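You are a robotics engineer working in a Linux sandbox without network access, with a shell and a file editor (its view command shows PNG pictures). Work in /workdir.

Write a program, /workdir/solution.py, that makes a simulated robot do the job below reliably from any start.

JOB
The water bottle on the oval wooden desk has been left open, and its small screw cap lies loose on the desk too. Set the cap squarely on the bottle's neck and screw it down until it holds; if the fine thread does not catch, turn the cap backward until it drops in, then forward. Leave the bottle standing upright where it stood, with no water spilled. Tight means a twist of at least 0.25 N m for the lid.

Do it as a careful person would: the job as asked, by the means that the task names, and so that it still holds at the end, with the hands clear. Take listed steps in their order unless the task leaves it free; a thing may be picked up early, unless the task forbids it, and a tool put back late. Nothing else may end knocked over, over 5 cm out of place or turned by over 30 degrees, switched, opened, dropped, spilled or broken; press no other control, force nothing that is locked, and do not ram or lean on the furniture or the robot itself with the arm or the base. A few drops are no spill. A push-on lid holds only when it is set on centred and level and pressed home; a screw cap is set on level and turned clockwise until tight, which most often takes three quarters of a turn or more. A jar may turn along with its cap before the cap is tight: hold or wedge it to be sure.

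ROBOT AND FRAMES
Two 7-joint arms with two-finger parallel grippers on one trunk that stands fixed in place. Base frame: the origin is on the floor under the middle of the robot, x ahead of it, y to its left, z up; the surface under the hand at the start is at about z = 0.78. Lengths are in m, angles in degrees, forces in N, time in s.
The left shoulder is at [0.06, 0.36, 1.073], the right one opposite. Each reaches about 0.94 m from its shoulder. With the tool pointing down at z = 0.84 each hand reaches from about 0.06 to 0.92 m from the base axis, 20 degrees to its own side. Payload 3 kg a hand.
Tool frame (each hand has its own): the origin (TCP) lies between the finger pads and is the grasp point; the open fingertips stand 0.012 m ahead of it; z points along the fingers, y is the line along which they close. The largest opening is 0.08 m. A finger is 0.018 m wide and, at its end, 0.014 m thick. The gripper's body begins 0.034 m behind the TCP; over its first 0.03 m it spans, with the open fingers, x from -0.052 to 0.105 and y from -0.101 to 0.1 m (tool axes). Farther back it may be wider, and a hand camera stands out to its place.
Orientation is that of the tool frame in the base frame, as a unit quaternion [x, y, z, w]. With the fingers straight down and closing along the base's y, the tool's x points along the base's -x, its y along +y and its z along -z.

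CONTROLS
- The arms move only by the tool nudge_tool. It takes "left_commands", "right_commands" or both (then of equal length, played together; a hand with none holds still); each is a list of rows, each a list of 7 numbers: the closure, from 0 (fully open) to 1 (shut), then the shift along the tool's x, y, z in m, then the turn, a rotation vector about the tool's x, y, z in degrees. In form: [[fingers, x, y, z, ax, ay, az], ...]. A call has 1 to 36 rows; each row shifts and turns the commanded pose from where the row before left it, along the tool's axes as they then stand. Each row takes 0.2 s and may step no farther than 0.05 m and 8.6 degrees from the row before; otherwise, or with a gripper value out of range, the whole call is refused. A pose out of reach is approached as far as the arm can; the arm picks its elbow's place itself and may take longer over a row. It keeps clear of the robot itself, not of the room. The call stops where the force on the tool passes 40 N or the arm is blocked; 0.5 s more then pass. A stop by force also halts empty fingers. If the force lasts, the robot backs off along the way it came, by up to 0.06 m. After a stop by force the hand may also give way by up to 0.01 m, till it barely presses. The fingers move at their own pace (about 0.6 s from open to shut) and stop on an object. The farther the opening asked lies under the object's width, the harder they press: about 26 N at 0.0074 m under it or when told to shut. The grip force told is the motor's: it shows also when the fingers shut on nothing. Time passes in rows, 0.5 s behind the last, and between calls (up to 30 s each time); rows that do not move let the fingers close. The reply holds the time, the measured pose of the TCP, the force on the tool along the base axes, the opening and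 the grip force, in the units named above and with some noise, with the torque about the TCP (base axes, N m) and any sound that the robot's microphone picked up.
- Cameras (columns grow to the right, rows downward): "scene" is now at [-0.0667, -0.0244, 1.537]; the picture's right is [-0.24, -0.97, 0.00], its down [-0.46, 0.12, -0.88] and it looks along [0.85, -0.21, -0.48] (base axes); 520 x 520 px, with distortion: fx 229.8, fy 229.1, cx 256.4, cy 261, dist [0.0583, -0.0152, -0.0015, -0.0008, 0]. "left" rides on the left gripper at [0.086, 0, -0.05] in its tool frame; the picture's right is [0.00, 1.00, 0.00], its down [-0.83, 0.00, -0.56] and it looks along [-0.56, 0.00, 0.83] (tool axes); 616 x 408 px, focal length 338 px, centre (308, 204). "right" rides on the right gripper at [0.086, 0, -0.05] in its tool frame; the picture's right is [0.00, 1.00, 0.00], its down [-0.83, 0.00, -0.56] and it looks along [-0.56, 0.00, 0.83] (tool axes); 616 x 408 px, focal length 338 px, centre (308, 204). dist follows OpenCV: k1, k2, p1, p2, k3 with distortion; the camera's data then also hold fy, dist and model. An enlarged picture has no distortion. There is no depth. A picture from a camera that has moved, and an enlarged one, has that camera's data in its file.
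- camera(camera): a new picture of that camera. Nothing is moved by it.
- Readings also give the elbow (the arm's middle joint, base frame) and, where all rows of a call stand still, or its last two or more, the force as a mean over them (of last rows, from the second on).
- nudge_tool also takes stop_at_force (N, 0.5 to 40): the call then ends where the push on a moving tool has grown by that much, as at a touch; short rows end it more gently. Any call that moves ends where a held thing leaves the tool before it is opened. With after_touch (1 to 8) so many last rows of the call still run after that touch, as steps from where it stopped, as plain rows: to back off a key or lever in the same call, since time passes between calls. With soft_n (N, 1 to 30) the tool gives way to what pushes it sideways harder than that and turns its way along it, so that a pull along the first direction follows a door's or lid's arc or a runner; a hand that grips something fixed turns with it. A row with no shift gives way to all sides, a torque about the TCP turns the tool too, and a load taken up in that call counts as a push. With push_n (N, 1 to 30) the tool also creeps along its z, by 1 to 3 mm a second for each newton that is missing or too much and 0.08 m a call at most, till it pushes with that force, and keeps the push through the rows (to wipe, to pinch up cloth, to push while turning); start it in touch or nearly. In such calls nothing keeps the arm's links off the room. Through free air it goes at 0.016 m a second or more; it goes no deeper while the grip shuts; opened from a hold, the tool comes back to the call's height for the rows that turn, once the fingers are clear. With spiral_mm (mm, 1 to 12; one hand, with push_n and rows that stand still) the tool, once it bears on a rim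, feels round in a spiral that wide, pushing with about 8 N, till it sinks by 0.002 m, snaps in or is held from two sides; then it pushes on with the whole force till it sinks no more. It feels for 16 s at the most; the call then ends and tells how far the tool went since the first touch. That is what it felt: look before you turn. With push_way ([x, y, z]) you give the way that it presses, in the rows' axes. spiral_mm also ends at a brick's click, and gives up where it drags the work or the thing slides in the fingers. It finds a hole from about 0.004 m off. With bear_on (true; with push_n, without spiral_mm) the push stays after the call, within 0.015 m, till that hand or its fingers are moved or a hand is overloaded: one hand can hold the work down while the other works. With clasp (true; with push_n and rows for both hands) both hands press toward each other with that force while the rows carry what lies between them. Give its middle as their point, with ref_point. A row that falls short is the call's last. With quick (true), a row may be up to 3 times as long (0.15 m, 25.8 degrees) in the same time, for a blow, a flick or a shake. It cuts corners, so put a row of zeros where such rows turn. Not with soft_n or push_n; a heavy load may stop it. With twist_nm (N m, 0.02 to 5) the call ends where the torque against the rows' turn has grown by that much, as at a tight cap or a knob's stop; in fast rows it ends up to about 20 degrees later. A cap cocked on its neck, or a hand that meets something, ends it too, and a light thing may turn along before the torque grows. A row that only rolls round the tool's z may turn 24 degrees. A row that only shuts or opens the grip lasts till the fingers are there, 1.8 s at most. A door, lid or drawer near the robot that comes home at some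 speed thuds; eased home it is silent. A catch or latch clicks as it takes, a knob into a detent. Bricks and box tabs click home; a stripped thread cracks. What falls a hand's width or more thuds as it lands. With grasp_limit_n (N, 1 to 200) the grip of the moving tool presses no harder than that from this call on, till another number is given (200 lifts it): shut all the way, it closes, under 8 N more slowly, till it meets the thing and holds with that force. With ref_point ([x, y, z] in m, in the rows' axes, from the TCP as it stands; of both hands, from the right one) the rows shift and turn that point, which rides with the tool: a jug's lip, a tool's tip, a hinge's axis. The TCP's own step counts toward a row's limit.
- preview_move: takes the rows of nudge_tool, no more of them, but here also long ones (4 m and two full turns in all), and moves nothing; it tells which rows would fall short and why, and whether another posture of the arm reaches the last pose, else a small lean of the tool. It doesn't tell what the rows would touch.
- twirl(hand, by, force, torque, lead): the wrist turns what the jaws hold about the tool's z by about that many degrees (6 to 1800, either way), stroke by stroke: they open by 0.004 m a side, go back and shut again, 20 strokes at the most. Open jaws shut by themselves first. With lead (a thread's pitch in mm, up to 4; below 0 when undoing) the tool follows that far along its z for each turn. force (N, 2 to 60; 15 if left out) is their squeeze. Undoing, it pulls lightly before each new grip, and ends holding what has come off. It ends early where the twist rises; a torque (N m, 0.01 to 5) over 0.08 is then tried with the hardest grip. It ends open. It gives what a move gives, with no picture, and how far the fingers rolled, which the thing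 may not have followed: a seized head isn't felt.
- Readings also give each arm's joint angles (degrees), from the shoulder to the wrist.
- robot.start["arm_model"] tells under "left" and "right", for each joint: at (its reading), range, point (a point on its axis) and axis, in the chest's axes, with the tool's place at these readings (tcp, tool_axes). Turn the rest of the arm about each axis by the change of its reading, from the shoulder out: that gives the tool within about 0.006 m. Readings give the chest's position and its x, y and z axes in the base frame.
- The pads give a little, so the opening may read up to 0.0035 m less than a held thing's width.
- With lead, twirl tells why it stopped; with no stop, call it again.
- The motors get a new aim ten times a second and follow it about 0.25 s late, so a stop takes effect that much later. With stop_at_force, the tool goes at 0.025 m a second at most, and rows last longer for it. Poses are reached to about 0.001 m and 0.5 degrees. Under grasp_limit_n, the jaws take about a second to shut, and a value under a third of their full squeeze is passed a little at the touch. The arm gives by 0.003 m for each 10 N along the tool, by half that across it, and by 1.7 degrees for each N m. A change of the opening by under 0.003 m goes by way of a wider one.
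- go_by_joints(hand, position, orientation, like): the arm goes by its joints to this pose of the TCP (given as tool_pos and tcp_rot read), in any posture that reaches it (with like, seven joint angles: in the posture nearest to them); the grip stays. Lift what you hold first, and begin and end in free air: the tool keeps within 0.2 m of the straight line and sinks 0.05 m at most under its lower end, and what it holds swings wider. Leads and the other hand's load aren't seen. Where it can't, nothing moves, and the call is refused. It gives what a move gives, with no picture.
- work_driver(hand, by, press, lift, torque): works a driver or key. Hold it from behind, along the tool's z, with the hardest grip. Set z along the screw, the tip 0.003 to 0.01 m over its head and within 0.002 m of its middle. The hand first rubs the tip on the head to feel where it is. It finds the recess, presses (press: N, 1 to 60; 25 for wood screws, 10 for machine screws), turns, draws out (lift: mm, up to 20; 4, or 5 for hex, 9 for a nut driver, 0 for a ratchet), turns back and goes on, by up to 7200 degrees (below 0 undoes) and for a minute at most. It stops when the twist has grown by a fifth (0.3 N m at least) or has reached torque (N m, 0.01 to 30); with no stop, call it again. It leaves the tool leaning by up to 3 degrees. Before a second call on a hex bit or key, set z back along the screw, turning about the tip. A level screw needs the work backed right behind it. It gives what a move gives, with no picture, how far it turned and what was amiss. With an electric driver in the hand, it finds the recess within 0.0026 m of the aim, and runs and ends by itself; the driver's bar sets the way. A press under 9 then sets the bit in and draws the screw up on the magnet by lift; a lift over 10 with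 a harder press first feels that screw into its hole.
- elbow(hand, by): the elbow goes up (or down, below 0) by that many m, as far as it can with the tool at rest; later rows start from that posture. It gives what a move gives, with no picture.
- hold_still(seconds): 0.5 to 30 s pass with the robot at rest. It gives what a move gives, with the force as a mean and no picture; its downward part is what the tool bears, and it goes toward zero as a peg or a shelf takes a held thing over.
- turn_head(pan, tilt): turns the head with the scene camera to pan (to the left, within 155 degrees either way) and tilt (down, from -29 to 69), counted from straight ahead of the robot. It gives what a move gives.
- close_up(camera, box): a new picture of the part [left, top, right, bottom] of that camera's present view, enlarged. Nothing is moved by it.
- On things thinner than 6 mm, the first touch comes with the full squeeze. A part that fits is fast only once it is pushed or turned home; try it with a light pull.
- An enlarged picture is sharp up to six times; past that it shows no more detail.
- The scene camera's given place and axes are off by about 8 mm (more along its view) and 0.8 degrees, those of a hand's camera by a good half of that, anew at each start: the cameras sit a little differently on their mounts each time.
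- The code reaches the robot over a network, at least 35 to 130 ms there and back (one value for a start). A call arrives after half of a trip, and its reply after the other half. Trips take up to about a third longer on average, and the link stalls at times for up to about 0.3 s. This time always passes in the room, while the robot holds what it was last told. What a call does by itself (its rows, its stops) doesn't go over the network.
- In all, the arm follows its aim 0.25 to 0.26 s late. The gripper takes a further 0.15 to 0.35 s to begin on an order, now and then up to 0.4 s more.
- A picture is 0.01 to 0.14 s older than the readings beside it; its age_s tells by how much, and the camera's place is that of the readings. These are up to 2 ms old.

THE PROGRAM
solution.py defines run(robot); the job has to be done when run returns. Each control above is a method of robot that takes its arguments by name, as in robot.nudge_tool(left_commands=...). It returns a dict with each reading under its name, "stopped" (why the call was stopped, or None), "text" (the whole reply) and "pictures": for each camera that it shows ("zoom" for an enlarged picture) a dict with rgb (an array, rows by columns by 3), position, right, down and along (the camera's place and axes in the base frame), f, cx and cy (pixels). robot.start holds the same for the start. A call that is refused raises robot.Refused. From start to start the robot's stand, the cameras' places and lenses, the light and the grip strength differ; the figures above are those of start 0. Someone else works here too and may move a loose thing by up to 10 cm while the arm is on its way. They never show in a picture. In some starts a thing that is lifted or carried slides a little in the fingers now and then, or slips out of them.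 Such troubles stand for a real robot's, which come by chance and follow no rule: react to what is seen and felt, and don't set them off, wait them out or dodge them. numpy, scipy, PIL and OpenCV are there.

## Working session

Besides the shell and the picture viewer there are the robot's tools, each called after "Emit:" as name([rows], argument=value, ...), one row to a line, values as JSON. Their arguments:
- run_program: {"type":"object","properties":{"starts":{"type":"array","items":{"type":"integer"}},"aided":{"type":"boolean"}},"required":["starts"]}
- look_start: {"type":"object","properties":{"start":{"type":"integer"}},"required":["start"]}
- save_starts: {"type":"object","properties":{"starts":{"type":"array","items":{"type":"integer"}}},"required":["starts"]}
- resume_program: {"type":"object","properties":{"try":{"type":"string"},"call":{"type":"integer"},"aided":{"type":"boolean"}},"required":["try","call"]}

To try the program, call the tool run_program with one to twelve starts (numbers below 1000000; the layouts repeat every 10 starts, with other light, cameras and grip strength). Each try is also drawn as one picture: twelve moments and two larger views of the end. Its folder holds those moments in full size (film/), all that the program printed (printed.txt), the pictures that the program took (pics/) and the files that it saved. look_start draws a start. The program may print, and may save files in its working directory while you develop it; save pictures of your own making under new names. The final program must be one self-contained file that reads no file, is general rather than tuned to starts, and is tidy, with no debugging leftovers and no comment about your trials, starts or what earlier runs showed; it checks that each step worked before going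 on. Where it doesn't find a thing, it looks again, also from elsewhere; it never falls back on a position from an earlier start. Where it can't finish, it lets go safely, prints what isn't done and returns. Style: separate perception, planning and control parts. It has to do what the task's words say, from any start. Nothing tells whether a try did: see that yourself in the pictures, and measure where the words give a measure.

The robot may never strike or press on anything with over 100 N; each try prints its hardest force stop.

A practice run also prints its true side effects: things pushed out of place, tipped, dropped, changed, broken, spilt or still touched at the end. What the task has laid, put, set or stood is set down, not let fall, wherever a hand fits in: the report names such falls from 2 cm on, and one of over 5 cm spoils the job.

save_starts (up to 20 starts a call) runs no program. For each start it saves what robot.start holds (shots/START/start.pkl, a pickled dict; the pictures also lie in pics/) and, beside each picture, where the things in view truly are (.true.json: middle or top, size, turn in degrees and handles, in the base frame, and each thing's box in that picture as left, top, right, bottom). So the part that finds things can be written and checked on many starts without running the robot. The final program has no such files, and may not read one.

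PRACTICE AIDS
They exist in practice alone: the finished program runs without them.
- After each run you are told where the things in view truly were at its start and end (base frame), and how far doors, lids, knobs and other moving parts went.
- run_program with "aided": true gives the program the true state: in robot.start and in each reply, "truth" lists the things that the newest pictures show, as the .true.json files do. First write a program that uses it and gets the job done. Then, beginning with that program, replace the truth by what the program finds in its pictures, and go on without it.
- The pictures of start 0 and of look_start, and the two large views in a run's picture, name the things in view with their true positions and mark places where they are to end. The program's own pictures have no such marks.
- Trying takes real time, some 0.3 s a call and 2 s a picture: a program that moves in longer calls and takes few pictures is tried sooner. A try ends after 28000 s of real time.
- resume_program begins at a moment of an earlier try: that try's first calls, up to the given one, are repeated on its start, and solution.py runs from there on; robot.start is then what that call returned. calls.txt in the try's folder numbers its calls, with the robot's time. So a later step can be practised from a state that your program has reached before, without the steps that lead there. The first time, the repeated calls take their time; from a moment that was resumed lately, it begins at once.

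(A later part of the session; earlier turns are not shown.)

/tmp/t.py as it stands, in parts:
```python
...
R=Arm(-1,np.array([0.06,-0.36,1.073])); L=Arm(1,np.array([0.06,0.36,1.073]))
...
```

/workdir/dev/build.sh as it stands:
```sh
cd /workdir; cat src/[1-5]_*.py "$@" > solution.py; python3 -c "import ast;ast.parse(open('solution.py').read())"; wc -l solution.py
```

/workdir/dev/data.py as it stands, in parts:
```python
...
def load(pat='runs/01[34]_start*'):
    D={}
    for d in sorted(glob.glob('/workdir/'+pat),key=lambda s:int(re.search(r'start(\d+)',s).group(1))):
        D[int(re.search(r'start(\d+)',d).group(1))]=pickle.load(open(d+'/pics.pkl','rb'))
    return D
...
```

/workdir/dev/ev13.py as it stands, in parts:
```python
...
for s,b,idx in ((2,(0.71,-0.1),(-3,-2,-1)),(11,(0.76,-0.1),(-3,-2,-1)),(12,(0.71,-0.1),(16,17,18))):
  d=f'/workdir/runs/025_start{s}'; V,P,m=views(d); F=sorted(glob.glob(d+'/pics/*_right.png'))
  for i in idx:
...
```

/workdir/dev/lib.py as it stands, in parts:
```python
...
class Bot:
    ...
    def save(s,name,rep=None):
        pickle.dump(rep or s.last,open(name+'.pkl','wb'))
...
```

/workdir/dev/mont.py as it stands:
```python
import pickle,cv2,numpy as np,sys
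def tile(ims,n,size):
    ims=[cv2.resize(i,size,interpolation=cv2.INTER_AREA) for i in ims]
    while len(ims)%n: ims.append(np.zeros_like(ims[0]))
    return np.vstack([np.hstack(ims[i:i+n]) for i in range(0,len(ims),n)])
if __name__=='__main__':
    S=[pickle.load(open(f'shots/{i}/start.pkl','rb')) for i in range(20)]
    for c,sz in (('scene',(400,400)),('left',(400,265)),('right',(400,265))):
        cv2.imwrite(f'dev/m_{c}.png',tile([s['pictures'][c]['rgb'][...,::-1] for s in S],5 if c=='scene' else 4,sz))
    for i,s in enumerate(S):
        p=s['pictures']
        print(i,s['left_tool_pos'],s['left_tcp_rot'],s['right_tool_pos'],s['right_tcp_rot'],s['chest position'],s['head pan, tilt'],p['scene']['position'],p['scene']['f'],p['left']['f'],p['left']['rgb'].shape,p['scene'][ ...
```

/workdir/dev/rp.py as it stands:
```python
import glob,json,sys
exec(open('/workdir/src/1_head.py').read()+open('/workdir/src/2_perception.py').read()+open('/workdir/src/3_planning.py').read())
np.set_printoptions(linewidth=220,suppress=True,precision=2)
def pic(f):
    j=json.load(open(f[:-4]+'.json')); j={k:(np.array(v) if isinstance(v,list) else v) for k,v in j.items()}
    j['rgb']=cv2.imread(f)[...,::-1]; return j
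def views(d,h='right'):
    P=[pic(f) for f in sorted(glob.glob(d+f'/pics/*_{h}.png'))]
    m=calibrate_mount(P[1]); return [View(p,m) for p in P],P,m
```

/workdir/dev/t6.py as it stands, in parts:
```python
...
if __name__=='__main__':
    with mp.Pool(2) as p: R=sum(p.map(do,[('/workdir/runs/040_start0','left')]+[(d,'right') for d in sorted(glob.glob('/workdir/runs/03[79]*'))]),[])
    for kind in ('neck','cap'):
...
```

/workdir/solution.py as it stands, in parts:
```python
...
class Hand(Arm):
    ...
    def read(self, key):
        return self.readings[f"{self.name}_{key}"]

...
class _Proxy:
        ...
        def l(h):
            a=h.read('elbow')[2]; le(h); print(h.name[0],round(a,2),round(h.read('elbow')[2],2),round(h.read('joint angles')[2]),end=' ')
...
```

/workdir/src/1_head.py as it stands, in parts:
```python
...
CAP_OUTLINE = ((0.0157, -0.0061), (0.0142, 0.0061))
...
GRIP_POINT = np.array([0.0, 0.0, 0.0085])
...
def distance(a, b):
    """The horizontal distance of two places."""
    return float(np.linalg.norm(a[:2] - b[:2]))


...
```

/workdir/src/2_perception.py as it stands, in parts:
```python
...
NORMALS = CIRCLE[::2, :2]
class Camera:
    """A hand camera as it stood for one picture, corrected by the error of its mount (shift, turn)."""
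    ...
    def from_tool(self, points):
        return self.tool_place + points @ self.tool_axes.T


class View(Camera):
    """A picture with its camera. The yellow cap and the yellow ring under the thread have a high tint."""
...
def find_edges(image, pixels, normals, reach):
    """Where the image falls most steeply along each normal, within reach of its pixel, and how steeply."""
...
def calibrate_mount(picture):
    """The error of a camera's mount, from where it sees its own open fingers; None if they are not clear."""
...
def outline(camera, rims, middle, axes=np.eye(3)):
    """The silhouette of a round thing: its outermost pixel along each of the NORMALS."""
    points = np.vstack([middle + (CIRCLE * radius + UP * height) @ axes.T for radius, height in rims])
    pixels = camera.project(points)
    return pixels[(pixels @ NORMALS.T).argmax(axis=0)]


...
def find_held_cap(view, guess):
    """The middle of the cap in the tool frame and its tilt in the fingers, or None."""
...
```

Emit:
run_program(starts=[0,1,2,3,4,5,6,7,8,9,15,16])

```text
start 0: the program ran to its end; ended at 125 s after 72 calls; force stops 0; side effects: none; picture: runs/042_start0/film.png
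truly, at the start (base frame, m): water bottle middle [0.71, -0.05, 0.886], turned 0.0 degrees
truly, at the end (base frame, m): water bottle middle [0.709, -0.051, 0.886], turned 3.0 degrees; lid middle [0.709, -0.051, 0.99], turned 22.0 degrees; desk drawer middle [0.695, -0.191, 0.661], slid to 0.0 (shut 0.0, open 0.3); laptop lid middle [1.006, -0.343, 0.795], turned to -0.0 degrees (shut 0.0, open 125.0); laptop middle [1.006, -0.343, 0.786], turned 0.0 degrees; laptop charger cord middle [1.048, -0.245, 0.795]
truly, parts that move: desk drawer slides from 0 (shut) to 300 (open) mm: 0 at the start, 0 to 0 on the way, 0 at the end; laptop lid turns from 0 (shut) to 125 (open) degrees: -0 at the start, -0 to -0 on the way, -0 at the end
case mirror
pick 44 l [0.68 0.1 ] ; SLID 46 [0.1,0.0,10.5]; SLID 56 [-1.8,0.0,11.8]; SLID 65 [0.7,0.0,9.8]; spiral True; in 79 993.1; turn 3 ; turn 253 ; z 987.4; see True; Done: the cap is screwed down with 0.45 N m, and the bottle stands in its place.

start 1: the program ran to its end; ended at 299 s after 163 calls; force stops 0; side effects: none; picture: runs/042_start1/film.png
truly, at the start (base frame, m): water bottle middle [0.76, -0.1, 0.886], turned 0.0 degrees; lid middle [0.73, 0.05, 0.786], turned 0.0 degrees
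truly, at the end (base frame, m): water bottle middle [0.76, -0.1, 0.886], turned -1.0 degrees; lid middle [0.76, -0.1, 0.99], turned -45.0 degrees; desk drawer middle [0.745, -0.241, 0.661], slid to 0.0 (shut 0.0, open 0.3)
truly, parts that move: desk drawer slides from 0 (shut) to 300 (open) mm: 0 at the start, 0 to 0 on the way, 0 at the end; laptop lid turns from 0 (shut) to 125 (open) degrees: -0 at the start, -0 to -0 on the way, -0 at the end
case loop
r 1.39 1.39 3 l 1.4 1.4 6 Trouble: t.
r 1.4 1.4 -11 l 1.37 1.37 14 see False; Trouble: t.
r 1.39 1.4 -13 l 1.37 1.37 15 see False; Trouble: t.
r 1.39 1.39 -19 l 1.37 1.37 15 see False; Trouble: t.
r 1.39 1.39 -29 l 1.37 1.37 16 see False; Trouble: t.
r 1.37 1.39 -16 l 1.37 1.37 17 see False; Trouble: t.
r 1.39 1.39 -25 l 1.37 1.37 17 see False; pick 224 r [0.73 0.05] ; in 259 993.2; turn 4 ; turn 253 ; z 988.4; see True; Done: the cap is screwed down with 0.40 N m, and the bottle stands in its place.

start 2: the program ran to its end; ended at 135 s after 70 calls; force stops 0; side effects: none; picture: runs/042_start2/film.png
truly, at the start (base frame, m): water bottle middle [0.71, -0.1, 0.886], turned 0.0 degrees; lid middle [0.68, 0.05, 0.786], turned 0.0 degrees
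truly, at the end (base frame, m): water bottle middle [0.708, -0.101, 0.886], turned 0.0 degrees; lid middle [0.708, -0.101, 0.99], turned 17.0 degrees; desk drawer middle [0.695, -0.241, 0.661], slid to 0.0 (shut 0.0, open 0.3); laptop lid middle [1.006, -0.393, 0.795], turned to -0.0 degrees (shut 0.0, open 125.0); laptop middle [1.006, -0.393, 0.786], turned 0.0 degrees
truly, parts that move: desk drawer slides from 0 (shut) to 300 (open) mm: 0 at the start, 0 to 0 on the way, 0 at the end; laptop lid turns from 0 (shut) to 125 (open) degrees: -0 at the start, -0 to -0 on the way, -0 at the end
case mirror
pick 45 l [0.68 0.05] ; spiral False; in 89 995.7; turn 7 ; turn 252 ; z 988.6; see True; Done: the cap is screwed down with 0.41 N m, and the bottle stands in its place.

start 3: the program ran to its end; ended at 184 s after 94 calls; force stops 0; side effects: none; picture: runs/042_start3/film.png
truly, at the start (base frame, m): water bottle middle [0.71, -0.05, 0.886], turned 0.0 degrees; lid middle [0.68, 0.1, 0.786], turned 0.0 degrees
truly, at the end (base frame, m): water bottle middle [0.709, -0.049, 0.886], turned 0.0 degrees; lid middle [0.709, -0.049, 0.99], turned -49.0 degrees; desk drawer middle [0.695, -0.191, 0.661], slid to 0.0 (shut 0.0, open 0.3)
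truly, parts that move: desk drawer slides from 0 (shut) to 300 (open) mm: 0 at the start, 0 to 0 on the way, 0 at the end; laptop lid turns from 0 (shut) to 125 (open) degrees: -0 at the start, -0 to -0 on the way, -0 at the end
case at(0.62,0.16)
pick 37 r [0.68 0.1 ] ; 
== real run at 61.1
pick 99 r [0.62 0.16] ; spiral True; in 142 992.9; turn 3 ; turn 253 ; z 987.9; see True; Done: the cap is screwed down with 0.38 N m, and the bottle stands in its place.

start 4: the program ran to its end; ended at 192 s after 100 calls; force stops 0; side effects: none; picture: runs/042_start4/film.png
truly, at the start (base frame, m): water bottle middle [0.76, -0.1, 0.886], turned 0.0 degrees
truly, at the end (base frame, m): water bottle middle [0.759, -0.099, 0.886], turned 2.0 degrees; lid middle [0.759, -0.099, 0.99], turned -43.0 degrees; desk drawer middle [0.745, -0.241, 0.661], slid to 0.0 (shut 0.0, open 0.3)
truly, parts that move: desk drawer slides from 0 (shut) to 300 (open) mm: 0 at the start, 0 to 0 on the way, 0 at the end; laptop lid turns from 0 (shut) to 125 (open) degrees: -0 at the start, -0 to -0 on the way, -0 at the end
case at(0.68,-0.02)
pick 37 r [0.73 0.05] ; 
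== real run at 59.4
pick 97 r [ 0.68 -0.02] ; spiral False; in 145 993.2; turn 5 ; turn 254 ; z 987.8; see True; Done: the cap is screwed down with 0.39 N m, and the bottle stands in its place.

start 5: the program ran to its end; ended at 173 s after 94 calls; force stops 0; side effects: none; picture: runs/042_start5/film.png
truly, at the start (base frame, m): water bottle middle [0.71, -0.1, 0.886], turned 0.0 degrees; lid middle [0.68, 0.05, 0.786], turned 0.0 degrees
truly, at the end (base frame, m): water bottle middle [0.71, -0.099, 0.886], turned -1.0 degrees; lid middle [0.71, -0.099, 0.99], turned -51.0 degrees; desk drawer middle [0.695, -0.241, 0.661], slid to 0.0 (shut 0.0, open 0.3)
truly, parts that move: desk drawer slides from 0 (shut) to 300 (open) mm: 0 at the start, 0 to 0 on the way, 0 at the end; laptop lid turns from 0 (shut) to 125 (open) degrees: -0 at the start, -0 to -0 on the way, -0 at the end
case at(0.60,0.0)
pick 37 r [0.68 0.05] ; 
== real run at 59.8
pick 96 r [0.6 0. ] ; spiral True; in 132 993.4; turn 3 ; turn 255 ; z 989.5; see True; Done: the cap is screwed down with 0.41 N m, and the bottle stands in its place.

start 6: the program ran to its end; ended at 240 s after 117 calls; force stops 0; side effects: none; picture: runs/042_start6/film.png
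truly, at the start (base frame, m): water bottle middle [0.71, -0.05, 0.886], turned 0.0 degrees
truly, at the end (base frame, m): water bottle middle [0.71, -0.05, 0.886], turned -2.0 degrees; lid middle [0.71, -0.05, 0.99], turned -47.0 degrees; desk drawer middle [0.695, -0.191, 0.661], slid to 0.0 (shut 0.0, open 0.3)
truly, parts that move: desk drawer slides from 0 (shut) to 300 (open) mm: 0 at the start, 0 to 0 on the way, 0 at the end; laptop lid turns from 0 (shut) to 125 (open) degrees: -0 at the start, -0 to -0 on the way, -0 at the end
case at(0.68,0.2)
pick 42 l [0.68 0.1 ] ; 
== real run at 64.2
pick 105 l [0.68 0.2 ] ; pick 159 r [0.65 0.12] ; spiral True; in 198 993.1; turn 3 ; turn 255 ; z 988.2; see True; Done: the cap is screwed down with 0.40 N m, and the bottle stands in its place.

start 7: the program ran to its end; ended at 235 s after 115 calls; force stops 0; side effects: none; picture: runs/042_start7/film.png
truly, at the start (base frame, m): water bottle middle [0.76, -0.1, 0.886], turned 0.0 degrees; lid middle [0.73, 0.05, 0.786], turned 0.0 degrees
truly, at the end (base frame, m): water bottle middle [0.759, -0.1, 0.886], turned -1.0 degrees; lid middle [0.759, -0.1, 0.99], turned -40.0 degrees; desk drawer middle [0.745, -0.241, 0.661], slid to 0.0 (shut 0.0, open 0.3)
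truly, parts that move: desk drawer slides from 0 (shut) to 300 (open) mm: 0 at the start, 0 to 0 on the way, 0 at the end; laptop lid turns from 0 (shut) to 125 (open) degrees: -0 at the start, -0 to -0 on the way, -0 at the end
case at(0.80,0.0)
pick 42 l [0.73 0.05] ; 
== real run at 64.4
pick 106 l [ 0.8 -0. ] ; pick 159 r [0.71 0.04] ; in 194 993.0; turn 3 ; turn 254 ; z 987.7; see True; Done: the cap is screwed down with 0.42 N m, and the bottle stands in its place.

start 8: the program ran to its end; ended at 237 s after 116 calls; force stops 0; side effects: none; picture: runs/042_start8/film.png
truly, at the start (base frame, m): water bottle middle [0.71, -0.1, 0.886], turned 0.0 degrees; lid middle [0.68, 0.05, 0.786], turned 0.0 degrees
truly, at the end (base frame, m): water bottle middle [0.711, -0.101, 0.886], turned -2.0 degrees; lid middle [0.711, -0.101, 0.99], turned -68.0 degrees; desk drawer middle [0.695, -0.241, 0.661], slid to 0.0 (shut 0.0, open 0.3)
truly, parts that move: desk drawer slides from 0 (shut) to 300 (open) mm: 0 at the start, 0 to 0 on the way, 0 at the end; laptop lid turns from 0 (shut) to 125 (open) degrees: -0 at the start, -0 to -0 on the way, -0 at the end
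case at(0.77,0.07)
pick 43 l [0.68 0.05] ; 
== real run at 65.7
pick 108 l [0.77 0.07] ; pick 161 r [0.71 0.05] ; SLID 165 [1.6,-0.0,9.8]; in 195 992.9; turn 3 ; turn 253 ; z 989.3; see True; Done: the cap is screwed down with 0.43 N m, and the bottle stands in its place.

start 9: the program ran to its end; ended at 162 s after 99 calls; force stops 0; side effects: none; picture: runs/042_start9/film.png
truly, at the start (base frame, m): water bottle middle [0.71, -0.05, 0.886], turned 0.0 degrees; lid middle [0.68, 0.1, 0.786], turned 0.0 degrees
truly, at the end (base frame, m): water bottle middle [0.708, -0.048, 0.886], turned -9.0 degrees; lid middle [0.708, -0.048, 0.99], turned -57.0 degrees; desk drawer middle [0.695, -0.191, 0.661], slid to 0.0 (shut 0.0, open 0.3)
truly, parts that move: desk drawer slides from 0 (shut) to 300 (open) mm: 0 at the start, 0 to 0 on the way, 0 at the end; laptop lid turns from 0 (shut) to 125 (open) degrees: -0 at the start, -0 to -0 on the way, -0 at the end
case end
pick 39 r [0.68 0.1 ] ; in 72 992.8; turn 3 ; turn 254 ; z 987.3; see True; Trouble: test.
see True; SLID 140 [-1.9,-0.0,12.9]; in 143 989.7; turn 1 ; turn 3 ; z 989.7; see True; Done: the cap is screwed down with 0.42 N m, and the bottle stands in its place.

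start 15: the program ran to its end; ended at 328 s after 143 calls; force stops 0; side effects: none; picture: runs/042_start15/film.png
truly, at the start (base frame, m): water bottle middle [0.71, -0.1, 0.886], turned 0.0 degrees; lid middle [0.68, 0.05, 0.786], turned 0.0 degrees
truly, at the end (base frame, m): water bottle middle [0.71, -0.1, 0.886], turned -1.0 degrees; lid middle [0.71, -0.1, 0.99], turned -39.0 degrees; desk drawer middle [0.695, -0.241, 0.661], slid to 0.0 (shut 0.0, open 0.3)
truly, parts that move: desk drawer slides from 0 (shut) to 300 (open) mm: 0 at the start, 0 to 0 on the way, 0 at the end; laptop lid turns from 0 (shut) to 125 (open) degrees: -0 at the start, -0 to -0 on the way, -0 at the end
case flip
pick 38 r [0.68 0.05] ; carrier left; 
== real run at 108.2
pick 146 r [0.69 0.05] FLIPPED; pick 249 r [0.68 0.05] ; in 285 993.2; turn 4 ; turn 254 ; z 988.3; see True; Done: the cap is screwed down with 0.40 N m, and the bottle stands in its place.

start 16: the program ran to its end; ended at 237 s after 115 calls; force stops 0; side effects: none; picture: runs/042_start16/film.png
truly, at the start (base frame, m): water bottle middle [0.71, -0.05, 0.886], turned 0.0 degrees; lid middle [0.68, 0.1, 0.786], turned 0.0 degrees
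truly, at the end (base frame, m): water bottle middle [0.711, -0.05, 0.886], turned -2.0 degrees; lid middle [0.711, -0.05, 0.99], turned -56.0 degrees; desk drawer middle [0.695, -0.191, 0.661], slid to 0.0 (shut 0.0, open 0.3)
truly, parts that move: desk drawer slides from 0 (shut) to 300 (open) mm: 0 at the start, 0 to 0 on the way, 0 at the end; laptop lid turns from 0 (shut) to 125 (open) degrees: -0 at the start, -0 to -0 on the way, -0 at the end
case at(0.79,0.12)
pick 41 l [0.68 0.1 ] ; 
== real run at 64.3
pick 107 l [0.79 0.11] ; pick 162 r [0.68 0.1 ] ; in 195 992.9; turn 4 ; turn 254 ; z 987.3; see True; Done: the cap is screwed down with 0.41 N m, and the bottle stands in its place.
```

```bash
cd /workdir; sh dev/build.sh; python3 - <<'E'
import ast,re,collections
s=open('solution.py').read(); t=ast.parse(s)
names=collections.Counter(re.findall(r'[A-Za-z_][A-Za-z_0-9]*',s))
defs=[]
for n in ast.walk(t):
    if isinstance(n,(ast.FunctionDef,ast.ClassDef)): defs.append(n.name)
    if isinstance(n,ast.Name) and isinstance(n.ctx,ast.Store): defs.append(n.id)
    if isinstance(n,ast.Attribute) and isinstance(n.ctx,ast.Store): defs.append(n.attr)
    if isinstance(n,ast.arg): defs.append(n.arg)
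    if isinstance(n,ast.alias): defs.append(n.asname or n.name)
print('unused',[d for d in set(defs) if names[d]<2])
print('long',[(i+1,len(l)) for i,l in enumerate(s.split('\n')) if len(l)>120])
print([l for l in s.split('\n') if re.search(r'open\(|print\(|truth|pickle|imwrite|sleep',l)])
print([l.strip() for l in s.split('\n') if '#' in l])
E
python3 -m pyflakes solution.py 2>&1 | head; python3 -m pycodestyle --max-line-length=120 solution.py 2>&1 | head; sed -n '/^class Job/,/# Fetching/p' solution.py | head -60
```

```text
926 solution.py
unused ['run']
long []
['            print(f"Trouble: {trouble}.")', '            print(f"Done: the cap is screwed down with {twist:.2f} N m, and the bottle stands in its place.")', '            print(f"Trouble in letting go: {trouble}.")', '    print("Not done: the cap is not screwed tight on the bottle.")']
['# The cap and the bottle. Heights count from the desk; an outline lists rims as (radius, height over the middle).', '# The hand, in the tool frame.', '# ---------------------------------------------------------------- perception', '# Blur shifts the edges of a colour ratio toward the darker side, but not those of a colour difference.', '# ---------------------------------------------------------------- planning', '# ---------------------------------------------------------------- control', '# ---------------------------------------------------------------- the job', 'self.neck = None            # the middle of the ring on the neck', "self.pick = None            # where the cap was last taken from the desk, and the hand's lean there", "self.offset = GRIP_POINT    # the middle of the cap in the turner's frame", '# Looking', '# Fetching the cap', '# Holding the bottle', '# Setting the cap on', '# Turning the cap', 'if snug:    #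 it binds high up, so it is cocked']
python3.13: No module named pyflakes
python3.13: No module named pycodestyle
class Job:
    """The turner takes and turns the cap; the holder holds the bottle."""

    def __init__(self, robot):
        readings = dict(robot.start)
        self.hands = [Hand(robot, readings, name) for name in ("right", "left")]
        self.turner, self.holder = self.hands
        self.desk = DESK_GUESS
        self.neck = None            # the middle of the ring on the neck
        self.pick = None            # where the cap was last taken from the desk, and the hand's lean there
        self.offset = GRIP_POINT    # the middle of the cap in the turner's frame

    def attempt(self):
        """Do the job from whatever state an attempt before has left. Gives the twist reached."""
        self.clear_hands()
        if self.pick and not self.carrier() and self.sees_cap_on_neck():
            self.hold_bottle()
            self.retake_cap()
        else:
            self.release_bottle()
            self.find_bottle()
            self.put_cap_down()
            self.fetch_cap()
            self.hold_bottle()
            self.seat_cap()
        self.screw_down()
        twist = self.tighten()
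        self.inspect()
        return twist

    def other(self, hand):
        return self.holder if hand is self.turner else self.turner

    def carrier(self):
        """The hand that has the cap between its fingers, squarely or not, or None."""
        return next((hand for hand in self.hands if hand.closure and 0.005 < hand.read("width") < 0.04), None)

    def clear_hands(self):
        """Bring the hands up, but for one beside the bottle. They keep the cap, unless the thread holds it."""
        for hand in self.hands:
            if hand.closure and hand is not self.carrier() and not hand.holds(BOTTLE_RADIUS):
                hand.grip(0)
            if hand.points_down:
                if hand.closure and hand.feel(0.016, PULL_FORCE):
                    hand.grip(0)
                hand.rise(self.desk + TRAVEL_HEIGHT)
                hand.lift_elbow()
            elif hand.place[2] > self.desk + TRAVEL_HEIGHT:
                hand.move(hand.aim_place - 0.16 * hand.aim_axes[:, 2])
                hand.move(hand.aim_place, pointing_down(0))

    # Looking

    def sightings(self, find):
        """What find makes out from one lookout after the other."""
        for hand in (self.turner, self.holder):
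            for place, axes in hand.lookouts(self.desk):
                self.other(hand).park(self.desk)
                hand.move(place, axes)
                found = find(hand.look(), self.desk)
```

```bash
cd /workdir; cp solution.py final_candidate.py; md5sum solution.py
```

```text
f42648536866bb005bba05c6b599f19f  solution.py
```

Emit:
run_program(starts=[100,211,322,433,544,655,766,877,988,1099,2101,3202])

```text
start 100: the program ran to its end; ended at 118 s after 66 calls; force stops 0; side effects: none; picture: runs/043_start100/film.png
truly, at the start (base frame, m): water bottle middle [0.71, -0.05, 0.886], turned 0.0 degrees; lid middle [0.68, 0.1, 0.786], turned 0.0 degrees
truly, at the end (base frame, m): water bottle middle [0.706, -0.051, 0.886], turned 1.0 degrees; lid middle [0.706, -0.051, 0.99], turned -48.0 degrees; desk drawer middle [0.695, -0.191, 0.661], slid to 0.0 (shut 0.0, open 0.3)
truly, parts that move: desk drawer slides from 0 (shut) to 300 (open) mm: 0 at the start, 0 to 0 on the way, 0 at the end; laptop lid turns from 0 (shut) to 125 (open) degrees: -0 at the start, -0 to -0 on the way, -0 at the end
Done: the cap is screwed down with 0.39 N m, and the bottle stands in its place.

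start 211: the program ran to its end; ended at 112 s after 64 calls; force stops 0; side effects: none; picture: runs/043_start211/film.png
truly, at the start (base frame, m): water bottle middle [0.76, -0.1, 0.886], turned 0.0 degrees
truly, at the end (base frame, m): water bottle middle [0.76, -0.1, 0.886], turned -2.0 degrees; lid middle [0.76, -0.1, 0.99], turned -50.0 degrees; desk drawer middle [0.745, -0.241, 0.661], slid to 0.0 (shut 0.0, open 0.3)
truly, parts that move: desk drawer slides from 0 (shut) to 300 (open) mm: 0 at the start, 0 to 0 on the way, 0 at the end; laptop lid turns from 0 (shut) to 125 (open) degrees: -0 at the start, -0 to -0 on the way, -0 at the end
Done: the cap is screwed down with 0.41 N m, and the bottle stands in its place.

start 322: the program ran to its end; ended at 121 s after 67 calls; force stops 0; side effects: none; picture: runs/043_start322/film.png
truly, at the start (base frame, m): water bottle middle [0.71, -0.1, 0.886], turned 0.0 degrees; lid middle [0.68, 0.05, 0.786], turned 0.0 degrees
truly, at the end (base frame, m): water bottle middle [0.71, -0.1, 0.886], turned -1.0 degrees; lid middle [0.71, -0.1, 0.99], turned -49.0 degrees; desk drawer middle [0.695, -0.241, 0.661], slid to 0.0 (shut 0.0, open 0.3)
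truly, parts that move: desk drawer slides from 0 (shut) to 300 (open) mm: 0 at the start, 0 to 0 on the way, 0 at the end; laptop lid turns from 0 (shut) to 125 (open) degrees: -0 at the start, -0 to -0 on the way, -0 at the end
Done: the cap is screwed down with 0.40 N m, and the bottle stands in its place.

start 433: the program ran to its end; ended at 116 s after 68 calls; force stops 0; side effects: none; picture: runs/043_start433/film.png
truly, at the start (base frame, m): water bottle middle [0.71, -0.05, 0.886], turned 0.0 degrees; lid middle [0.68, 0.1, 0.786], turned 0.0 degrees
truly, at the end (base frame, m): water bottle middle [0.711, -0.049, 0.886], turned 0.0 degrees; lid middle [0.711, -0.049, 0.99], turned -50.0 degrees; desk drawer middle [0.695, -0.191, 0.661], slid to 0.0 (shut 0.0, open 0.3)
truly, parts that move: desk drawer slides from 0 (shut) to 300 (open) mm: 0 at the start, 0 to 0 on the way, 0 at the end; laptop lid turns from 0 (shut) to 125 (open) degrees: -0 at the start, -0 to -0 on the way, -0 at the end
Done: the cap is screwed down with 0.40 N m, and the bottle stands in its place.

start 544: the program ran to its end; ended at 114 s after 66 calls; force stops 0; side effects: none; picture: runs/043_start544/film.png
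truly, at the start (base frame, m): water bottle middle [0.76, -0.1, 0.886], turned 0.0 degrees; lid middle [0.73, 0.05, 0.786], turned 0.0 degrees
truly, at the end (base frame, m): water bottle middle [0.759, -0.101, 0.886], turned -2.0 degrees; lid middle [0.759, -0.101, 0.99], turned -48.0 degrees; desk drawer middle [0.745, -0.241, 0.661], slid to 0.0 (shut 0.0, open 0.3)
truly, parts that move: desk drawer slides from 0 (shut) to 300 (open) mm: 0 at the start, 0 to 0 on the way, 0 at the end; laptop lid turns from 0 (shut) to 125 (open) degrees: -0 at the start, -0 to -0 on the way, -0 at the end
Done: the cap is screwed down with 0.41 N m, and the bottle stands in its place.

start 655: the program ran to its end; ended at 121 s after 67 calls; force stops 0; side effects: none; picture: runs/043_start655/film.png
truly, at the start (base frame, m): water bottle middle [0.71, -0.1, 0.886], turned 0.0 degrees
truly, at the end (base frame, m): water bottle middle [0.713, -0.098, 0.886], turned 0.0 degrees; lid middle [0.713, -0.098, 0.99], turned -55.0 degrees; desk drawer middle [0.695, -0.241, 0.661], slid to 0.0 (shut 0.0, open 0.3)
truly, parts that move: desk drawer slides from 0 (shut) to 300 (open) mm: 0 at the start, 0 to 0 on the way, 0 at the end; laptop lid turns from 0 (shut) to 125 (open) degrees: -0 at the start, -0 to -0 on the way, -0 at the end
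Done: the cap is screwed down with 0.39 N m, and the bottle stands in its place.

start 766: the program ran to its end; ended at 114 s after 66 calls; force stops 0; side effects: none; picture: runs/043_start766/film.png
truly, at the start (base frame, m): water bottle middle [0.71, -0.05, 0.886], turned 0.0 degrees; lid middle [0.68, 0.1, 0.786], turned 0.0 degrees
truly, at the end (base frame, m): water bottle middle [0.709, -0.051, 0.886], turned -1.0 degrees; lid middle [0.709, -0.051, 0.99], turned -49.0 degrees; desk drawer middle [0.695, -0.191, 0.661], slid to 0.0 (shut 0.0, open 0.3)
truly, parts that move: desk drawer slides from 0 (shut) to 300 (open) mm: 0 at the start, 0 to 0 on the way, 0 at the end; laptop lid turns from 0 (shut) to 125 (open) degrees: -0 at the start, -0 to -0 on the way, -0 at the end
Done: the cap is screwed down with 0.40 N m, and the bottle stands in its place.

start 877: the program ran to its end; ended at 113 s after 65 calls; force stops 0; side effects: none; picture: runs/043_start877/film.png
truly, at the start (base frame, m): water bottle middle [0.76, -0.1, 0.886], turned 0.0 degrees; lid middle [0.73, 0.05, 0.786], turned 0.0 degrees
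truly, at the end (base frame, m): water bottle middle [0.758, -0.1, 0.886], turned -1.0 degrees; lid middle [0.758, -0.1, 0.99], turned -49.0 degrees; desk drawer middle [0.745, -0.241, 0.661], slid to 0.0 (shut 0.0, open 0.3)
truly, parts that move: desk drawer slides from 0 (shut) to 300 (open) mm: 0 at the start, 0 to 0 on the way, 0 at the end; laptop lid turns from 0 (shut) to 125 (open) degrees: -0 at the start, -0 to -0 on the way, -0 at the end
Done: the cap is screwed down with 0.41 N m, and the bottle stands in its place.

start 988: the program ran to its end; ended at 207 s after 108 calls; force stops 0; side effects: none; picture: runs/043_start988/film.png
truly, at the start (base frame, m): water bottle middle [0.71, -0.1, 0.886], turned 0.0 degrees; lid middle [0.68, 0.05, 0.786], turned 0.0 degrees
truly, at the end (base frame, m): water bottle middle [0.71, -0.1, 0.886], turned -1.0 degrees; lid middle [0.71, -0.1, 0.99], turned -59.0 degrees; desk drawer middle [0.695, -0.241, 0.661], slid to 0.0 (shut 0.0, open 0.3)
truly, parts that move: desk drawer slides from 0 (shut) to 300 (open) mm: 0 at the start, 0 to 0 on the way, 0 at the end; laptop lid turns from 0 (shut) to 125 (open) degrees: -0 at the start, -0 to -0 on the way, -0 at the end
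Trouble: the cap does not sit squarely in the fingers.
Done: the cap is screwed down with 0.39 N m, and the bottle stands in its place.

start 1099: the program ran to its end; ended at 118 s after 68 calls; force stops 0; side effects: none; picture: runs/043_start1099/film.png
truly, at the start (base frame, m): water bottle middle [0.71, -0.05, 0.886], turned 0.0 degrees; lid middle [0.68, 0.1, 0.786], turned 0.0 degrees
truly, at the end (base frame, m): water bottle middle [0.711, -0.05, 0.886], turned -1.0 degrees; lid middle [0.711, -0.05, 0.99], turned -49.0 degrees; desk drawer middle [0.695, -0.191, 0.661], slid to 0.0 (shut 0.0, open 0.3)
truly, parts that move: desk drawer slides from 0 (shut) to 300 (open) mm: 0 at the start, 0 to 0 on the way, 0 at the end; laptop lid turns from 0 (shut) to 125 (open) degrees: -0 at the start, -0 to -0 on the way, -0 at the end
Done: the cap is screwed down with 0.42 N m, and the bottle stands in its place.

start 2101: the program ran to its end; ended at 119 s after 70 calls; force stops 0; side effects: none; picture: runs/043_start2101/film.png
truly, at the start (base frame, m): water bottle middle [0.76, -0.1, 0.886], turned 0.0 degrees; lid middle [0.73, 0.05, 0.786], turned 0.0 degrees
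truly, at the end (base frame, m): water bottle middle [0.76, -0.1, 0.886], turned -1.0 degrees; lid middle [0.76, -0.1, 0.99], turned -51.0 degrees; desk drawer middle [0.745, -0.241, 0.661], slid to 0.0 (shut 0.0, open 0.3)
truly, parts that move: desk drawer slides from 0 (shut) to 300 (open) mm: 0 at the start, 0 to 0 on the way, 0 at the end; laptop lid turns from 0 (shut) to 125 (open) degrees: -0 at the start, -0 to -0 on the way, -0 at the end
Done: the cap is screwed down with 0.45 N m, and the bottle stands in its place.

start 3202: the program ran to its end; ended at 113 s after 65 calls; force stops 0; side effects: none; picture: runs/043_start3202/film.png
truly, at the start (base frame, m): water bottle middle [0.71, -0.1, 0.886], turned 0.0 degrees; lid middle [0.68, 0.05, 0.786], turned 0.0 degrees
truly, at the end (base frame, m): water bottle middle [0.709, -0.1, 0.886], turned -1.0 degrees; lid middle [0.709, -0.1, 0.99], turned -50.0 degrees; desk drawer middle [0.695, -0.241, 0.661], slid to 0.0 (shut 0.0, open 0.3)
truly, parts that move: desk drawer slides from 0 (shut) to 300 (open) mm: 0 at the start, 0 to 0 on the way, 0 at the end; laptop lid turns from 0 (shut) to 125 (open) degrees: -0 at the start, -0 to -0 on the way, -0 at the end
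Done: the cap is screwed down with 0.44 N m, and the bottle stands in its place.
```

```bash
cd /workdir/dev; cat > t7.py <<'E'
from rp import *
from mont import tile
d='/workdir/runs/'+sys.argv[1]
fs=sorted(glob.glob(d+'/pics/*_right.png')); m=calibrate_mount(pic(fs[1])); print(m*1000)
ims=[]
for f in fs[1:]:
    p=pic(f); v=View(p,m)
    if v.tool_place[2]<0.95: continue
    r=find_held_cap(v,GRIP_POINT)
    print(f[-13:-10],np.round(v.tool_place*1000),None if r is None else (np.round(r[0]*1000,1),round(float(r[1]),1)))
    if r is None or len(ims)>=8: continue
    g,t=r
    axes = v.tool_axes @ Rotation.from_euler("y", 180 + t, degrees=True).as_matrix()
    o=outline(v,CAP_OUTLINE,v.from_tool(g),axes)
    e,st=find_edges(v.tint,o,NORMALS,3)
    c=np.array([308,335]); x0,y0=c-70
    im=cv2.resize(p['rgb'][y0:y0+140,x0:x0+140,::-1],None,fx=2.8,fy=2.8,interpolation=cv2.INTER_CUBIC)
    for q,ee,s in zip(o,e,st):
        cv2.circle(im,tuple(np.round((q-[x0,y0]+0.5)*2.8).astype(int).tolist()),1,(255,255,0),-1)
        if s>0.012: cv2.circle(im,tuple(np.round((ee-[x0,y0]+0.5)*2.8).astype(int).tolist()),1,(255,0,255),-1)
    cv2.putText(im,f[-13:-10]+str(np.round(g*1000,1))+f' {t:.1f}',(3,15),0,0.5,(255,255,255),1)
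    ims.append(im)
cv2.imwrite('v.png',tile(ims,4,(392,392)))
E
python3 t7.py 043_start988
```

```text
[-1.5  -2.95 10.19  1.12 -1.36 -1.42]
006 [ 600.  -50. 1150.] None
008 [ 711. -101. 1063.] None
011 [ 599.  -50. 1150.] None
014 [ 677.   53. 1043.] None
031 [ 711. -100. 1043.] (array([ 1.1, -0.1,  9.5]), -0.8)
033 [ 711. -100. 1044.] (array([ 0.9, -0. ,  9.6]), -1.1)
036 [ 711. -100. 1044.] (array([ 1.3, -0.1,  9.5]), -1.1)
038 [ 711. -100. 1043.] (array([ 1.2, -0.1,  9.4]), -0.3)
044 [ 710.  -99. 1039.] (array([ 0.9, -0.1,  9.3]), -6.7)
055 [ 599.  -50. 1151.] (array([ 1.5, -0. ,  9.4]), -0.8)
057 [ 710.  -99. 1064.] (array([1.5, 0. , 9.3]), -0.4)
067 [ 600.  -51. 1149.] None
071 [ 679.   48. 1042.] None
087 [ 709.  -99. 1042.] (array([-0.3, -0. ,  8.5]), -1.3)
090 [ 709.  -99. 1042.] (array([-0.2,  0. ,  8.4]), -1.5)
092 [ 709.  -98. 1042.] (array([-0.5, -0. ,  8.5]), -1.3)
094 [ 709.  -99. 1042.] (array([-0.6, -0. ,  8.5]), -1.2)
099 [ 710. -100. 1037.] None
101 [ 710.  -99. 1013.] (array([ 0.3, -0.1,  8.1]), -1.2)
106 [ 710. -100. 1002.] (array([ 0.1, -0.1,  8.3]), -1.0)
134 [ 710. -100. 1043.] None
```

View /workdir/dev/v.png

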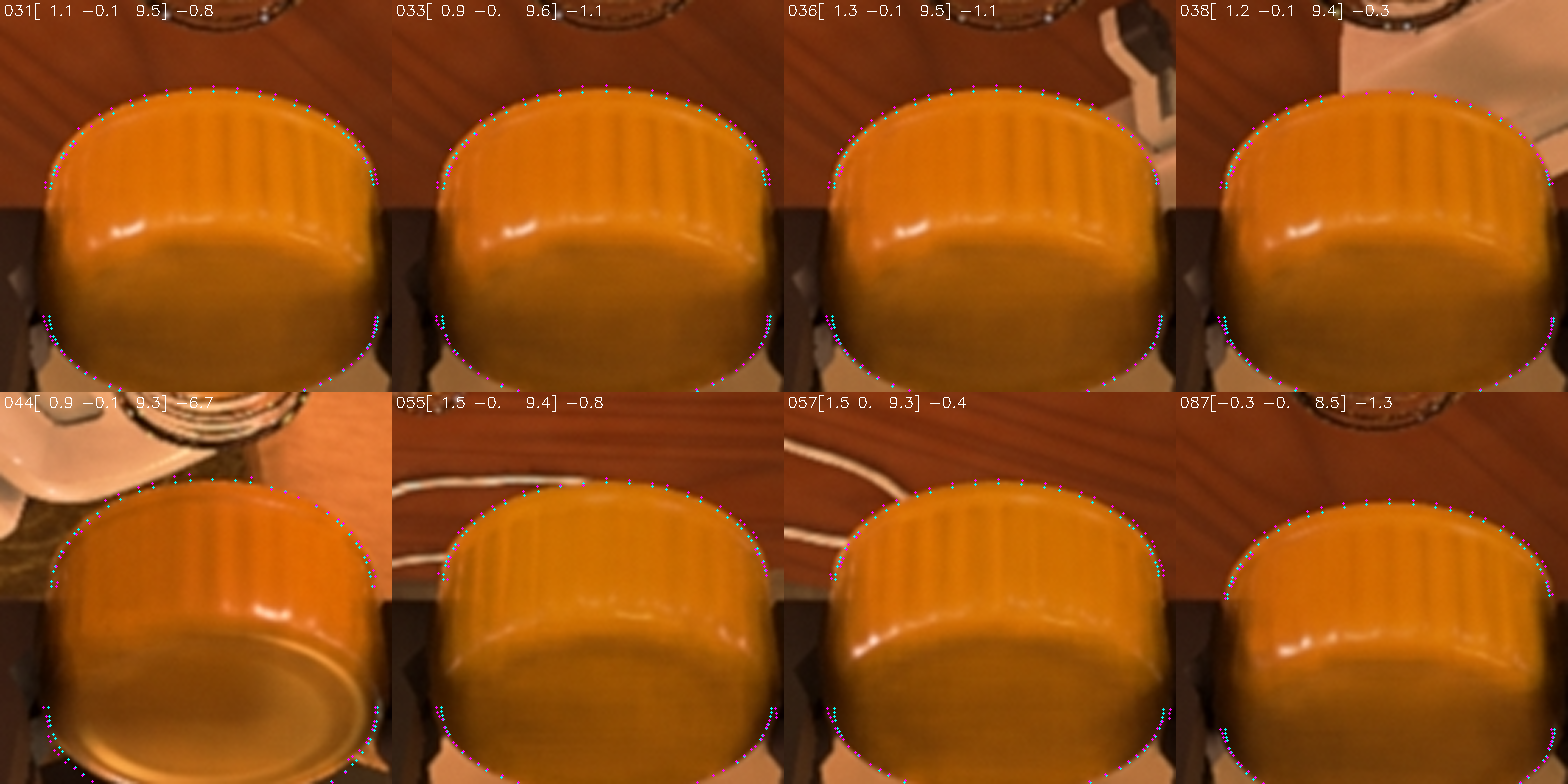

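```bash
cd /workdir/dev; cat > mkset.py <<'E'
from rp import *
import pickle
B={0:(.71,-.05),3:(.71,-.05),6:(.71,-.05),9:(.71,-.05),1:(.76,-.1),4:(.76,-.1),7:(.76,-.1),2:(.71,-.1),5:(.71,-.1),8:(.71,-.1)}
S=[]
for d in sorted(glob.glob('/workdir/runs/03[79]*')+glob.glob('/workdir/runs/04[13]*'))+['/workdir/runs/042_start0','/workdir/runs/042_start2']:
    h='left' if '042' in d else 'right'
    s=int(d.split('start')[1]); b=np.array([*B[s%10],0.98])
    fs=sorted(glob.glob(d+f'/pics/*_{h}.png')); m=calibrate_mount(pic(fs[1]))
    seq=[]; low=False
    for f in fs[1:]:
        c=Camera(pic(f),m); z=c.tool_place[2]
        if z<0.85:
            low=True
            if seq: S.append((d[-14:],m,seq)); seq=[]
        if low and distance(c.tool_place,b)<0.02 and z<1.05 and f!=fs[-1]: seq.append(f)
    if seq: S.append((d[-14:],m,seq))
pickle.dump(S,open('held.pkl','wb')); print(len(S),[len(s[2]) for s in S])
E
python3 mkset.py; cat > ev.py <<'E'
from rp import *
import pickle, multiprocessing as mp
exec(open(sys.argv[1]).read())
S=pickle.load(open('held.pkl','rb'))
def do(s):
    out=[]
    for f in s[2][:6]:
        r=find_held_cap(View(pic(f),s[1]),GRIP_POINT)
        out.append([np.nan]*4 if r is None else [*r[0]*1000,r[1]])
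    return out+[[np.nan]*4]*(6-len(out))
if __name__=='__main__':
    cv2.setNumThreads(1)
    with mp.Pool(2) as p: R=np.array(p.map(do,S))
    np.save(sys.argv[1][:-3]+'.npy',R)
    ok=np.array([len(s[2])>=6 for s in S]); R=R[ok]; N=[s[0] for s,o in zip(S,ok) if o]
    ref=np.nanmedian(R[:,:3],axis=1); print('ref mean',np.nanmean(ref,axis=0),'sd',np.nanstd(ref,axis=0))
    for k in range(6):
        e=R[:,k]-ref
        print(k,'none',np.isnan(e[:,0]).sum(),'mean',np.nanmean(e,axis=0),'sd',np.nanstd(e,axis=0),'max',np.nanmax(np.abs(e),axis=0),'tilt max',round(np.nanmax(np.abs(R[:,k,3])),1),N[np.nanargmax(np.abs(e[:,0]))])
E
echo "" > m0.py; time OMP_NUM_THREADS=1 OPENBLAS_NUM_THREADS=1 python3 ev.py m0.py
```

```text
51 [8, 8, 8, 7, 8, 7, 8, 8, 7, 7, 7, 8, 7, 7, 7, 8, 7, 8, 7, 8, 8, 7, 7, 7, 8, 7, 7, 8, 7, 7, 8, 8, 7, 8, 7, 8, 7, 8, 8, 7, 7, 8, 8, 8, 8, 7, 7, 5, 7, 8, 4]
ref mean [ 0.26 -0.07  8.77 -0.4 ] sd [0.92 0.08 0.65 0.51]
0 none 0 mean [ 0.02  0.01 -0.01  0.13] sd [0.1  0.02 0.07 0.23] max [0.52 0.06 0.37 1.25] tilt max 2.3 s/043_start877
1 none 0 mean [ 0.02  0.01 -0.02 -0.04] sd [0.13 0.02 0.09 0.17] max [0.54 0.07 0.34 0.46] tilt max 2.5 ns/037_start47
2 none 0 mean [-0.11 -0.02  0.06 -0.16] sd [0.19 0.03 0.13 0.27] max [0.73 0.14 0.49 1.08] tilt max 3.3 s/043_start766
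3 none 0 mean [-0.14 -0.01  0.05 -0.  ] sd [0.24 0.06 0.14 0.36] max [0.83 0.27 0.51 0.82] tilt max 3.3 uns/042_start0
4 none 1 mean [-0.05  0.12  0.06  0.55] sd [0.87 0.16 0.6  1.41] max [2.47 0.56 1.78 3.97] tilt max 4.6 s/043_start100
5 none 0 mean [-0.05  0.09  0.06  0.54] sd [0.54 0.08 0.36 1.19] max [1.63 0.31 1.33 4.22] tilt max 4.4 s/043_start766
real	0m29.569s
user	0m52.772s
sys	0m1.619s
```

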